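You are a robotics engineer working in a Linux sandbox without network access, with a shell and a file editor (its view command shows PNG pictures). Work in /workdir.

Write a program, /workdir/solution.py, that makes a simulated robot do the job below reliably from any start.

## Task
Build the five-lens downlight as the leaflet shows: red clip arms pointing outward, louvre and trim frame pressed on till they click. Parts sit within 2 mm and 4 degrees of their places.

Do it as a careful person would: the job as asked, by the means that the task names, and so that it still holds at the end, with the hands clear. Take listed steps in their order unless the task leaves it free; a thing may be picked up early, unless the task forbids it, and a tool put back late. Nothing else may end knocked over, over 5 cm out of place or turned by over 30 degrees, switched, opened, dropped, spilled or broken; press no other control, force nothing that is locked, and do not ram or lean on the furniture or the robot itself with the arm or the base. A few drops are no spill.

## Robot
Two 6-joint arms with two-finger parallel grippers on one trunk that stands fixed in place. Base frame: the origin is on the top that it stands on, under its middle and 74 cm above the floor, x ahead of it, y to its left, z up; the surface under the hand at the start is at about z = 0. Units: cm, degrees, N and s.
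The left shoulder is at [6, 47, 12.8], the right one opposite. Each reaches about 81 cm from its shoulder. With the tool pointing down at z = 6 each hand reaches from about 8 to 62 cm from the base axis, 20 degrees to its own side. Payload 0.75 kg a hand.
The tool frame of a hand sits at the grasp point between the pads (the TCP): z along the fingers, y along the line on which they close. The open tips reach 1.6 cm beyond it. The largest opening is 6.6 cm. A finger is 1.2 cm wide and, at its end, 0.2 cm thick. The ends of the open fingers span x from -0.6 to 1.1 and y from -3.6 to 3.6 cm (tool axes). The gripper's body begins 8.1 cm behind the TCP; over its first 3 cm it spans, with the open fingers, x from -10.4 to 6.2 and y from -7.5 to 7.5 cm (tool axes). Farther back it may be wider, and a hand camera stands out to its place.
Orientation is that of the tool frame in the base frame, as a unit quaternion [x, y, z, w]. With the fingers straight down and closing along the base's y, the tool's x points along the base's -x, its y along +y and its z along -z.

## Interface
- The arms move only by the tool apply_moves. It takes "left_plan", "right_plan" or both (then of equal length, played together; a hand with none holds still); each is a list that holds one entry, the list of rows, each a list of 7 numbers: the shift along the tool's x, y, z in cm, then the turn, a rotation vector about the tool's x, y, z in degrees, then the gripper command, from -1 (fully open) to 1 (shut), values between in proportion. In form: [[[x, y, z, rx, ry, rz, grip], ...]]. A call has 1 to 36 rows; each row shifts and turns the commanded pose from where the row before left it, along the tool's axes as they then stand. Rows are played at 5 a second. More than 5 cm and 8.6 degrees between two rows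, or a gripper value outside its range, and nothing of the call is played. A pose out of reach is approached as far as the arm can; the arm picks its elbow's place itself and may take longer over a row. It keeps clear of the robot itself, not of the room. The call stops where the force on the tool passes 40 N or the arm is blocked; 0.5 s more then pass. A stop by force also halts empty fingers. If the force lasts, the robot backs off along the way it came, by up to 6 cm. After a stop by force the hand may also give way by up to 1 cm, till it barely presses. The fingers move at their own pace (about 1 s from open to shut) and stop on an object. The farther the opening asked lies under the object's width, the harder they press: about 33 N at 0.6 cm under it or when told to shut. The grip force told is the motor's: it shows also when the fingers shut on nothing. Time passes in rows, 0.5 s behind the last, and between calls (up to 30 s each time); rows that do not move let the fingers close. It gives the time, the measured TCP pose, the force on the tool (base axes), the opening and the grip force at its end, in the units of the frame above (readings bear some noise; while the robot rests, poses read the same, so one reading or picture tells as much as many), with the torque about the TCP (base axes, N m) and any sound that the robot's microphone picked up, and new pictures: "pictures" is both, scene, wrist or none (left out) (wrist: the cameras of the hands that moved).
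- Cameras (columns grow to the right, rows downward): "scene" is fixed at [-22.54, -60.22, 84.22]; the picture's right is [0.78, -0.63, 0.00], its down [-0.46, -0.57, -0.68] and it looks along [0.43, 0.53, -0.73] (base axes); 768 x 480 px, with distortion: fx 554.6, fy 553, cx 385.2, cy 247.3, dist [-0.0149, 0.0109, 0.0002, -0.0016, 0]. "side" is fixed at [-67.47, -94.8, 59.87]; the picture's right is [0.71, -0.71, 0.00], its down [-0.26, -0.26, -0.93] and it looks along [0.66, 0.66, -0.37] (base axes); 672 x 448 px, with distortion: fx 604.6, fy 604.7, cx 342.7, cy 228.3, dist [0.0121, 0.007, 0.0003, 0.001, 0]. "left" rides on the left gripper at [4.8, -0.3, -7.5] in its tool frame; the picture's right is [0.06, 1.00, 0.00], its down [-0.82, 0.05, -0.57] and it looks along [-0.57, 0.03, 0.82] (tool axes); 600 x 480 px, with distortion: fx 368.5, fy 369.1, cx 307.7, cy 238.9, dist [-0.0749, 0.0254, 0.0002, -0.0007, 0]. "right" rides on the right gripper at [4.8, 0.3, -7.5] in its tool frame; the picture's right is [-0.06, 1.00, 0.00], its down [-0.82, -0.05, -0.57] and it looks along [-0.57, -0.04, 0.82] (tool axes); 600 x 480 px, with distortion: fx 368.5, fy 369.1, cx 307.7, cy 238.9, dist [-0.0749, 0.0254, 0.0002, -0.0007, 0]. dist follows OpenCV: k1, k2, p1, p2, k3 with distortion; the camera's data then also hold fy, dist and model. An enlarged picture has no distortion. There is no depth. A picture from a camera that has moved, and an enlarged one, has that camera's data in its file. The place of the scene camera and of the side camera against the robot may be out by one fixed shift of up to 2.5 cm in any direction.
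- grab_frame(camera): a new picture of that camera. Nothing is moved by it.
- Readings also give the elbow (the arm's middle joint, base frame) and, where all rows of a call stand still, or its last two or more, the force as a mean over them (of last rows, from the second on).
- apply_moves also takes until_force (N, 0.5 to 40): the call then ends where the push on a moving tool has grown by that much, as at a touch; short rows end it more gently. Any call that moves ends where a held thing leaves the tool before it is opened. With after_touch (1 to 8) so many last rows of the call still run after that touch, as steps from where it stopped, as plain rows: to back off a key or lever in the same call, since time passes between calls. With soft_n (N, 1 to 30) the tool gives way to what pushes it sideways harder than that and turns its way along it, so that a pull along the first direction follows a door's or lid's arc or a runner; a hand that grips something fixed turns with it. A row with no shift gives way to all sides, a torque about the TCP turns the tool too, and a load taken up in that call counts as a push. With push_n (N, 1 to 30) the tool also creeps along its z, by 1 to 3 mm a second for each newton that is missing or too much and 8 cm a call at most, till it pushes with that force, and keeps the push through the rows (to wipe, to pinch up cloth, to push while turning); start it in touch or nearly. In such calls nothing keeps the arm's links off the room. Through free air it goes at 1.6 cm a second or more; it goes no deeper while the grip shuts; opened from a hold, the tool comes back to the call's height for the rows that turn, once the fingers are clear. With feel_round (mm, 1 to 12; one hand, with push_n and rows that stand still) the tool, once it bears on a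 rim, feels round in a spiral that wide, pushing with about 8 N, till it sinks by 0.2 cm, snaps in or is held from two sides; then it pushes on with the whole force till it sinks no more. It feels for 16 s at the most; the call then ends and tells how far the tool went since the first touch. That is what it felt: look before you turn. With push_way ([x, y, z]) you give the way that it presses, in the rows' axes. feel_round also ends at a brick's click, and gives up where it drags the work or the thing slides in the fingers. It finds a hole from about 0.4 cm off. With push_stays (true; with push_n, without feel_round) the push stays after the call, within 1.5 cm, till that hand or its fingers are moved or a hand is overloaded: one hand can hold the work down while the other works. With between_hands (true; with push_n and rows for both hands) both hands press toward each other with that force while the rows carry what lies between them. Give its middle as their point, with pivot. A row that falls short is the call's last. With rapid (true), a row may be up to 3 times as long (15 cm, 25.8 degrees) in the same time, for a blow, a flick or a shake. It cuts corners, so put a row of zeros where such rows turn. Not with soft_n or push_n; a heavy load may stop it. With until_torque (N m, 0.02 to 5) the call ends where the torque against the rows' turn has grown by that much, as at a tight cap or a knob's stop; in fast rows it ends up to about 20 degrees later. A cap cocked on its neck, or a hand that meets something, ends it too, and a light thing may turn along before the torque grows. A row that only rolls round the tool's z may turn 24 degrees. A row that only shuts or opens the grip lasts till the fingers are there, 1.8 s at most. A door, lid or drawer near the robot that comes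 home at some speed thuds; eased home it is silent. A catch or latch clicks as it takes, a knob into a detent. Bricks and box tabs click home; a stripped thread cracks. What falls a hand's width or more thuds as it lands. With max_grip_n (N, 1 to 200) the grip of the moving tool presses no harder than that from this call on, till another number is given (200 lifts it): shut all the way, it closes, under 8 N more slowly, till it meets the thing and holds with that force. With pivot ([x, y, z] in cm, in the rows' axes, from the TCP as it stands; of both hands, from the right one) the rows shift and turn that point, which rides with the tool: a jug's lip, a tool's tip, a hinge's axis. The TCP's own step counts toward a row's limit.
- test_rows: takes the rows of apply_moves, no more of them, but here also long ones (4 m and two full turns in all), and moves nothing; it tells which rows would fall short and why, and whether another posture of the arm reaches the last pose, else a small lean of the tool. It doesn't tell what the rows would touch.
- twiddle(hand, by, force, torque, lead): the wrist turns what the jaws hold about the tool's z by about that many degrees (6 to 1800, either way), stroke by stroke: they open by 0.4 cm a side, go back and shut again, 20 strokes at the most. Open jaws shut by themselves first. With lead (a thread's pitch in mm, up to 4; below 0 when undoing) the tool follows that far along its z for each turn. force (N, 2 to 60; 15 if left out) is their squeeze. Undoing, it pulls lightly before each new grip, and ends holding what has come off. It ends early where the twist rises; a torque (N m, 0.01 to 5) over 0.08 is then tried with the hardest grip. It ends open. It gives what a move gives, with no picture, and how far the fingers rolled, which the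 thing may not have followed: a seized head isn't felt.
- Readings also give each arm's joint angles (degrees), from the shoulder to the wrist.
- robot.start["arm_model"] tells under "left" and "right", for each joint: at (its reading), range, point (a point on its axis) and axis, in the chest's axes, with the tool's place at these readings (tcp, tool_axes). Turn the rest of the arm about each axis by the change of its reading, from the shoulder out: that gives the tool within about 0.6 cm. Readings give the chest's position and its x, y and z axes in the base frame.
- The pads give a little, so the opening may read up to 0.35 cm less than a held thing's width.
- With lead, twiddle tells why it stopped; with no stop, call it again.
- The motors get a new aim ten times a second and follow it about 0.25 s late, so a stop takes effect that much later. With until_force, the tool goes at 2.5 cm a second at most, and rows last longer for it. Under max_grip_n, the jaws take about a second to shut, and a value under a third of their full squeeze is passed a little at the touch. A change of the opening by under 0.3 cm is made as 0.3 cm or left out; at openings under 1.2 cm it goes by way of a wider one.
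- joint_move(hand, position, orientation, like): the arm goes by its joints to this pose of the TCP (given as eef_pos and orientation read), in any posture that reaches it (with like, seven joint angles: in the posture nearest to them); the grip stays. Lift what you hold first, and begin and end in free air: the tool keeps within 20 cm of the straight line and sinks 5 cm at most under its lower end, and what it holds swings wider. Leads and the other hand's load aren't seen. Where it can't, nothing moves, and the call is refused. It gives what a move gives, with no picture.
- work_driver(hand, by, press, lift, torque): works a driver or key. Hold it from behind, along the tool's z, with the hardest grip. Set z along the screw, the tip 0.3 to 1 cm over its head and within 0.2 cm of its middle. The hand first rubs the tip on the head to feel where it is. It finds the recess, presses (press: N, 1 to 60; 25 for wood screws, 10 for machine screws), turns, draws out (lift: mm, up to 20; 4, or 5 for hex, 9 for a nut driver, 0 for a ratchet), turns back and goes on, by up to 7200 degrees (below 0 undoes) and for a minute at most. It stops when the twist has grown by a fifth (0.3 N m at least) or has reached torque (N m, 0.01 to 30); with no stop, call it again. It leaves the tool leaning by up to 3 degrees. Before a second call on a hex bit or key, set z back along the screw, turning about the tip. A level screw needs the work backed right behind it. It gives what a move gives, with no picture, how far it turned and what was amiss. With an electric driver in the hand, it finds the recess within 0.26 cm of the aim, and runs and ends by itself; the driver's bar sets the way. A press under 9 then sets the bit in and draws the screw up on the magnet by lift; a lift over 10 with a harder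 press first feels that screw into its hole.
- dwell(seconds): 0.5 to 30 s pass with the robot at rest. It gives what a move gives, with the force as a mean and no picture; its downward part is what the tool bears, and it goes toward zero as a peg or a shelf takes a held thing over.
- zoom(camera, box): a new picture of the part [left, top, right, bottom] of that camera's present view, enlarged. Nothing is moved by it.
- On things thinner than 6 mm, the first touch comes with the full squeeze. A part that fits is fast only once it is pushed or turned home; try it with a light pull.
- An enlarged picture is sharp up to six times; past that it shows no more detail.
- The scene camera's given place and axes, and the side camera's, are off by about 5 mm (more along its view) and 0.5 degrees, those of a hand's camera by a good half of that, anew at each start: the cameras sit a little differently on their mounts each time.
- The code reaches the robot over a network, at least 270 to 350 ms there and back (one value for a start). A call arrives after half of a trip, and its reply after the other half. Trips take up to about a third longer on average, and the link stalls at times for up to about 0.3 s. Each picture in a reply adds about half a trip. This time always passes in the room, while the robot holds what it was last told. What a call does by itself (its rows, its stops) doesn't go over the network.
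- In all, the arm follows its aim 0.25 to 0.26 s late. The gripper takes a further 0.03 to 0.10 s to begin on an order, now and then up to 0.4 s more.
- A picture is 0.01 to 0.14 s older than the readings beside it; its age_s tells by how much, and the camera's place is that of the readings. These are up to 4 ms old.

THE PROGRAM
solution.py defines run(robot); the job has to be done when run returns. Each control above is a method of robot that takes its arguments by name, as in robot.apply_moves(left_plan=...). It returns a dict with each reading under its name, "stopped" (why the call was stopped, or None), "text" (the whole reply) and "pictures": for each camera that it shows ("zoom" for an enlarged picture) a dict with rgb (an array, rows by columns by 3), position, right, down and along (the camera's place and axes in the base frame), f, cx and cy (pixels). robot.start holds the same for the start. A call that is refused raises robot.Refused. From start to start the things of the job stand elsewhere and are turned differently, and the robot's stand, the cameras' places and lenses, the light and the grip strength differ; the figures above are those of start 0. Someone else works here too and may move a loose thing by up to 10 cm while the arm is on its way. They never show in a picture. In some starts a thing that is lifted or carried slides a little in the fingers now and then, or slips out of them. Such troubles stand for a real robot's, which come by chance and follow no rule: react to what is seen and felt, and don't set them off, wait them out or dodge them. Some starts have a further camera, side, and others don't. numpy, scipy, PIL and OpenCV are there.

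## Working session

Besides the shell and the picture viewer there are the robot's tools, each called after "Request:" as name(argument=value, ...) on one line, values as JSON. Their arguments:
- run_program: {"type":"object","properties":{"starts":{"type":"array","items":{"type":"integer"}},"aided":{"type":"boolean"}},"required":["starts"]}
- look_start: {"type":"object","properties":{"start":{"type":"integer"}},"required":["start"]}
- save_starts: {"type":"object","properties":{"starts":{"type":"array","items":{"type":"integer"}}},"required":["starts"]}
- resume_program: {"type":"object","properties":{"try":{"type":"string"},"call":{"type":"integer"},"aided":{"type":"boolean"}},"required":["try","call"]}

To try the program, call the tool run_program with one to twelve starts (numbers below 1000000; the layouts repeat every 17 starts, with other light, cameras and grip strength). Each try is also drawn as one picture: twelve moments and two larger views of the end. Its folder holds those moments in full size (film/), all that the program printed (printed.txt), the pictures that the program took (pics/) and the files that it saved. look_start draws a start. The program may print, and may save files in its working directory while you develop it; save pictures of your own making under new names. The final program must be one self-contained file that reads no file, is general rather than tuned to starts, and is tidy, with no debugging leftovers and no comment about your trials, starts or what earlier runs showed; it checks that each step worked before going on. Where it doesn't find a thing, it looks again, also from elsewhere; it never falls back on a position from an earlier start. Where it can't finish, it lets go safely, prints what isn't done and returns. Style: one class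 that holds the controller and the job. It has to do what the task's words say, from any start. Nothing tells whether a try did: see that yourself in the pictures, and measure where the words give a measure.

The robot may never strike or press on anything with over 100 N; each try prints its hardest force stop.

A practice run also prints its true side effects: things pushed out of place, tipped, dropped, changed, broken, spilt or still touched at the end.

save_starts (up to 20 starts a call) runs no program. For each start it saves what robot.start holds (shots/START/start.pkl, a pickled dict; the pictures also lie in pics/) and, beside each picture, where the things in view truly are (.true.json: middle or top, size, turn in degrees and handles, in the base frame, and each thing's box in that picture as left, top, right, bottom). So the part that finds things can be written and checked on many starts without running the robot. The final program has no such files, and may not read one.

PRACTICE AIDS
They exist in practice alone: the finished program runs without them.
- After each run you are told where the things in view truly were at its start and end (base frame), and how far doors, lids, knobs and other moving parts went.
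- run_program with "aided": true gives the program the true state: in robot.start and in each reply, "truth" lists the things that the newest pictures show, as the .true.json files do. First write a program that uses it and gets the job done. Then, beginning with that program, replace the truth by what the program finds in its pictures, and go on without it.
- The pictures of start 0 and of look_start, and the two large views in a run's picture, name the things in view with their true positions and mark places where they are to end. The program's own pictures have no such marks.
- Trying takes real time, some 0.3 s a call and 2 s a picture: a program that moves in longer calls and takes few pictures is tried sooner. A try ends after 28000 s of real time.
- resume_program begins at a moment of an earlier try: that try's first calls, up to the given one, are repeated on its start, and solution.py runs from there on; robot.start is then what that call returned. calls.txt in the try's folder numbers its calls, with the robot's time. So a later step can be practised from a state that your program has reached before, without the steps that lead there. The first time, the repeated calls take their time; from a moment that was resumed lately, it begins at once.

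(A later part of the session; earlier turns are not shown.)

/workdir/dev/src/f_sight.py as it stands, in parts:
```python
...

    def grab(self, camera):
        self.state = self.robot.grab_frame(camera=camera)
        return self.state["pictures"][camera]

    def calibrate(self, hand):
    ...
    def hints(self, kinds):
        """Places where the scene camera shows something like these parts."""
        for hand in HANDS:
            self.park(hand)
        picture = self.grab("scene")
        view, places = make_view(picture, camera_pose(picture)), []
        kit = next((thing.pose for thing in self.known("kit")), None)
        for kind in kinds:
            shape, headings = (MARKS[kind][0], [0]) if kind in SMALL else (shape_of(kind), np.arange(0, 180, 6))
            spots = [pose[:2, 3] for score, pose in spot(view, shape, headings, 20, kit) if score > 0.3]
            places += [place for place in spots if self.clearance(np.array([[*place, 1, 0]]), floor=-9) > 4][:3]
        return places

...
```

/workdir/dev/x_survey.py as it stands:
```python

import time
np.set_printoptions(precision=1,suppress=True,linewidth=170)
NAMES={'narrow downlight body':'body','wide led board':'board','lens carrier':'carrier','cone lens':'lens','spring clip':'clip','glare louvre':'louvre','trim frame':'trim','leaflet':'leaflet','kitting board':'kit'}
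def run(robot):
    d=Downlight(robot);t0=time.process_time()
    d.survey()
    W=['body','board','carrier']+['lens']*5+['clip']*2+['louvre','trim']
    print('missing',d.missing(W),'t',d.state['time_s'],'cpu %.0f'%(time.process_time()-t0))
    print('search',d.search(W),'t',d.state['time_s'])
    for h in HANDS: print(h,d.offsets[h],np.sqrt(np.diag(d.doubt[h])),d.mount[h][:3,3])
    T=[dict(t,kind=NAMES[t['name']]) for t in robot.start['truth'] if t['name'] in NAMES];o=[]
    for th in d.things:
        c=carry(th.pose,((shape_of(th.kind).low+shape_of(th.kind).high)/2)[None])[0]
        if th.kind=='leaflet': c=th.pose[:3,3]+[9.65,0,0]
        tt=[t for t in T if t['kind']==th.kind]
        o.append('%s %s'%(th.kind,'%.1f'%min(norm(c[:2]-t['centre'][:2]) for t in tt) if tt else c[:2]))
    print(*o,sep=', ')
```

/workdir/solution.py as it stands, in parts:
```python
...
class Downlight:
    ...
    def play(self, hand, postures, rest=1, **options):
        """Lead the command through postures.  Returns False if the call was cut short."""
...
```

Request:
run_program(starts=[24,30,31], aided=true)

```text
start 24: the program crashed; ended at 3 s after 3 calls; force stops 0; side effects: none; picture: runs/016_start24/film.png
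truly, at the start (base frame, cm): narrow downlight body middle [30.4, 0.9, 1.4], turned -119.0 degrees; wide led board middle [31.3, 21.9, 1.7], turned -91.0 degrees; lens carrier middle [10.2, -7.4, 0.7], turned 69.0 degrees; cone lens middle [45.0, 22.9, 0.8], turned 170.0 degrees; cone lens middle [25.9, 28.8, 1.4], turned 90.0 degrees; cone lens middle [16.1, 24.6, 0.8], turned 43.0 degrees; cone lens middle [50.7, 27.6, 0.8], turned 101.0 degrees; cone lens middle [29.2, 12.1, 1.4], turned 0.0 degrees; spring clip middle [16.7, 7.6, 0.3], turned 161.0 degrees; spring clip middle [14.8, 29.0, 0.3], turned -9.0 degrees; glare louvre middle [34.1, -29.3, 1.3], turned 70.0 degrees; trim frame middle [42.5, -9.9, 0.6], turned 72.0 degrees; kitting board middle [31.3, 21.9, 1.0], turned -91.0 degrees; leaflet middle [59.9, 0.5, 13.3], turned -91.0 degrees
truly, at the end (base frame, cm): narrow downlight body middle [30.4, 0.9, 1.4], turned -119.0 degrees; wide led board middle [31.3, 21.9, 1.7], turned -91.0 degrees; lens carrier middle [10.2, -7.4, 0.7], turned 69.0 degrees; cone lens middle [45.0, 22.9, 0.8], turned 170.0 degrees; cone lens middle [25.9, 28.8, 1.4], turned 90.0 degrees; cone lens middle [16.1, 24.6, 0.8], turned 43.0 degrees; cone lens middle [50.7, 27.6, 0.8], turned 101.0 degrees; cone lens middle [29.2, 12.1, 1.4], turned 0.0 degrees; spring clip middle [16.7, 7.6, 0.3], turned 161.0 degrees; spring clip middle [14.8, 29.0, 0.3], turned -9.0 degrees; glare louvre middle [34.1, -29.3, 1.3], turned 70.0 degrees; trim frame middle [42.5, -9.9, 0.6], turned 72.0 degrees; kitting board middle [31.3, 21.9, 1.0], turned -91.0 degrees; leaflet middle [59.9, 0.5, 13.3], turned -91.0 degrees
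Traceback (most recent call last):
  File "solution.py", line 1158, in run
    d.survey()
    ~~~~~~~~^^
  File "solution.py", line 1148, in survey
    self.calibrate(hand)
    ~~~~~~~~~~~~~~^^^^^^
  File "solution.py", line 933, in calibrate
    mount, gap = inv(self.pose(hand)) @ camera_pose(picture), self.gap(hand)
                     ~~~~~~~~~^^^^^^
  File "solution.py", line 735, in pose
    return hand_pose(hand, self.joints(hand))
                           ~~~~~~~~~~~^^^^^^
  File "solution.py", line 730, in joints
    tool = shift(*self.state[f"{hand}_eef_pos"])
                  ~~~~~~~~~~^^^^^^^^^^^^^^^^^^^
KeyError: 'left_eef_pos'

start 30: the program crashed; ended at 4 s after 3 calls; force stops 0; side effects: none; picture: runs/016_start30/film.png
truly, at the start (base frame, cm): narrow downlight body middle [27.2, -10.0, 1.4], turned 91.0 degrees; wide led board middle [29.2, 21.3, 1.7], turned -82.0 degrees; lens carrier middle [36.5, -27.8, 0.7], turned 8.0 degrees; cone lens middle [46.8, 23.5, 0.8], turned 58.0 degrees; cone lens middle [37.5, 5.2, 0.8], turned -29.0 degrees; cone lens middle [23.2, 16.0, 1.4], turned 170.0 degrees; cone lens middle [31.2, 33.5, 0.9], turned -165.0 degrees; cone lens middle [9.1, 2.5, 0.8], turned 5.0 degrees; spring clip middle [29.7, 41.1, 0.3], turned -50.0 degrees; spring clip middle [45.7, 8.3, 0.3], turned 115.0 degrees; glare louvre middle [39.7, -9.0, 1.3], turned 135.0 degrees; trim frame middle [31.5, -37.5, 0.6], turned -168.0 degrees; leaflet middle [60.5, -1.5, 13.3], turned -87.0 degrees; kitting board middle [29.2, 21.3, 1.0], turned -82.0 degrees
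truly, at the end (base frame, cm): narrow downlight body middle [27.2, -10.0, 1.4], turned 91.0 degrees; wide led board middle [29.2, 21.3, 1.7], turned -82.0 degrees; lens carrier middle [36.5, -27.8, 0.7], turned 8.0 degrees; cone lens middle [46.8, 23.5, 0.8], turned 58.0 degrees; cone lens middle [37.5, 5.2, 0.8], turned -29.0 degrees; cone lens middle [23.2, 16.0, 1.4], turned 170.0 degrees; cone lens middle [31.2, 33.5, 0.9], turned -165.0 degrees; cone lens middle [9.1, 2.5, 0.8], turned 5.0 degrees; spring clip middle [29.7, 41.1, 0.3], turned -50.0 degrees; spring clip middle [45.7, 8.3, 0.3], turned 115.0 degrees; glare louvre middle [39.7, -9.0, 1.3], turned 135.0 degrees; trim frame middle [31.5, -37.5, 0.6], turned -168.0 degrees; leaflet middle [60.5, -1.5, 13.3], turned -87.0 degrees; kitting board middle [29.2, 21.3, 1.0], turned -82.0 degrees
Traceback (most recent call last):
  File "solution.py", line 1158, in run
    d.survey()
    ~~~~~~~~^^
  File "solution.py", line 1148, in survey
    self.calibrate(hand)
    ~~~~~~~~~~~~~~^^^^^^
  File "solution.py", line 933, in calibrate
    mount, gap = inv(self.pose(hand)) @ camera_pose(picture), self.gap(hand)
                     ~~~~~~~~~^^^^^^
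  File "solution.py", line 735, in pose
    return hand_pose(hand, self.joints(hand))
                           ~~~~~~~~~~~^^^^^^
  File "solution.py", line 730, in joints
    tool = shift(*self.state[f"{hand}_eef_pos"])
                  ~~~~~~~~~~^^^^^^^^^^^^^^^^^^^
KeyError: 'left_eef_pos'

start 31: the program crashed; ended at 4 s after 3 calls; force stops 0; side effects: none; picture: runs/016_start31/film.png
truly, at the start (base frame, cm): narrow downlight body middle [26.3, -30.2, 1.4], turned 77.0 degrees; wide led board middle [27.2, 22.1, 1.7], turned -91.0 degrees; lens carrier middle [2.0, -16.0, 0.7], turned 18.0 degrees; cone lens middle [43.4, 27.2, 0.8], turned -162.0 degrees; cone lens middle [40.0, 38.5, 0.8], turned -162.0 degrees; cone lens middle [8.4, 18.5, 0.8], turned -161.0 degrees; cone lens middle [18.4, 33.9, 0.9], turned -63.0 degrees; cone lens middle [24.8, 3.9, 0.8], turned 73.0 degrees; spring clip middle [31.0, 5.6, 0.3], turned -8.0 degrees; spring clip middle [3.1, 17.3, 0.3], turned -83.0 degrees; glare louvre middle [21.8, -13.6, 1.3], turned -28.0 degrees; trim frame middle [35.7, -30.0, 0.6], turned -96.0 degrees; kitting board middle [27.2, 22.1, 1.0], turned -91.0 degrees; leaflet middle [55.3, 0.9, 13.3], turned -88.0 degrees
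truly, at the end (base frame, cm): narrow downlight body middle [26.3, -30.2, 1.4], turned 77.0 degrees; wide led board middle [27.2, 22.1, 1.7], turned -91.0 degrees; lens carrier middle [2.0, -16.0, 0.7], turned 18.0 degrees; cone lens middle [43.4, 27.2, 0.8], turned -162.0 degrees; cone lens middle [40.0, 38.5, 0.8], turned -162.0 degrees; cone lens middle [8.4, 18.5, 0.8], turned -161.0 degrees; cone lens middle [18.4, 33.9, 0.9], turned -63.0 degrees; cone lens middle [24.8, 3.9, 0.8], turned 73.0 degrees; spring clip middle [31.0, 5.6, 0.3], turned -8.0 degrees; spring clip middle [3.1, 17.3, 0.3], turned -83.0 degrees; glare louvre middle [21.8, -13.6, 1.3], turned -28.0 degrees; trim frame middle [35.7, -30.0, 0.6], turned -96.0 degrees; leaflet middle [55.3, 0.9, 13.3], turned -88.0 degrees; kitting board middle [27.2, 22.1, 1.0], turned -91.0 degrees
Traceback (most recent call last):
  File "solution.py", line 1158, in run
    d.survey()
    ~~~~~~~~^^
  File "solution.py", line 1148, in survey
    self.calibrate(hand)
    ~~~~~~~~~~~~~~^^^^^^
  File "solution.py", line 933, in calibrate
    mount, gap = inv(self.pose(hand)) @ camera_pose(picture), self.gap(hand)
                     ~~~~~~~~~^^^^^^
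  File "solution.py", line 735, in pose
    return hand_pose(hand, self.joints(hand))
                           ~~~~~~~~~~~^^^^^^
  File "solution.py", line 730, in joints
    tool = shift(*self.state[f"{hand}_eef_pos"])
                  ~~~~~~~~~~^^^^^^^^^^^^^^^^^^^
KeyError: 'left_eef_pos'
```

```bash
cd /workdir; python3 - <<'E'
p='dev/src/f_sight.py';s=open(p).read()
s=s.replace('''    def grab(self, camera):
        self.state = self.robot.grab_frame(camera=camera)
        return self.state["pictures"][camera]
''','''    def grab(self, hand):
        """A picture from a hand's camera, with the readings that go with it."""
        self.play(hand, [], pictures="wrist")
        return self.state["pictures"][hand]
''').replace('picture = self.grab("scene")','picture = self.robot.grab_frame(camera="scene")["pictures"]["scene"]')
open(p,'w').write(s)
E
cat dev/src/*.py dev/x_survey.py > solution.py; python3 -c "import solution"; wc -l dev/src/*
```

```text
  168 dev/src/a_head.py
  174 dev/src/b_shapes.py
  175 dev/src/c_vision.py
  167 dev/src/d_search.py
  238 dev/src/e_motion.py
  230 dev/src/f_sight.py
 1152 total
```

Request:
run_program(starts=[24], aided=true)

```text
start 24: the program ran to its end; ended at 78 s after 32 calls; force stops 0; side effects: none; picture: runs/017_start24/film.png
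truly, at the start (base frame, cm): narrow downlight body middle [30.4, 0.9, 1.4], turned -119.0 degrees; wide led board middle [31.3, 21.9, 1.7], turned -91.0 degrees; lens carrier middle [10.2, -7.4, 0.7], turned 69.0 degrees; cone lens middle [45.0, 22.9, 0.8], turned 170.0 degrees; cone lens middle [25.9, 28.8, 1.4], turned 90.0 degrees; cone lens middle [16.1, 24.6, 0.8], turned 43.0 degrees; cone lens middle [50.7, 27.6, 0.8], turned 101.0 degrees; cone lens middle [29.2, 12.1, 1.4], turned 0.0 degrees; spring clip middle [16.7, 7.6, 0.3], turned 161.0 degrees; spring clip middle [14.8, 29.0, 0.3], turned -9.0 degrees; glare louvre middle [34.1, -29.3, 1.3], turned 70.0 degrees; trim frame middle [42.5, -9.9, 0.6], turned 72.0 degrees; kitting board middle [31.3, 21.9, 1.0], turned -91.0 degrees; leaflet middle [59.9, 0.5, 13.3], turned -91.0 degrees
truly, at the end (base frame, cm): narrow downlight body middle [30.4, 0.9, 1.4], turned -119.0 degrees; wide led board middle [31.3, 21.9, 1.7], turned -91.0 degrees; lens carrier middle [10.2, -7.4, 0.7], turned 69.0 degrees; cone lens middle [45.0, 22.9, 0.8], turned 170.0 degrees; cone lens middle [25.9, 28.8, 1.4], turned 90.0 degrees; cone lens middle [16.1, 24.6, 0.8], turned 43.0 degrees; cone lens middle [50.7, 27.6, 0.8], turned 101.0 degrees; cone lens middle [29.2, 12.1, 1.4], turned 0.0 degrees; spring clip middle [16.7, 7.6, 0.3], turned 161.0 degrees; spring clip middle [14.8, 29.0, 0.3], turned -9.0 degrees; glare louvre middle [34.1, -29.3, 1.3], turned 70.0 degrees; trim frame middle [42.5, -9.9, 0.6], turned 72.0 degrees; kitting board middle [31.3, 21.9, 1.0], turned -91.0 degrees; leaflet middle [59.9, 0.5, 13.3], turned -91.0 degrees
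missing [] t 77.8 cpu 36
search True t 77.8
left [-0.   0.1 -0.3 -1.5  0.9 -0.7] [0.5 0.4 0.6 0.4 0.9 2. ] [4.4 0.4 8.7]
right [ 0.  -0.1 -0.5  5.1 -2.5  1.3] [0.5 0.5 0.5 0.4 0.6 2. ] [ 4.4 -0.2  9.3]
leaflet 0.7, carrier 0.5, louvre 1.0, trim 0.6, lens 1.0, lens 1.4, body 0.7, kit 1.1, lens 0.4, lens 1.1, clip 0.6, board 1.1, clip 1.1, lens 1.0
```

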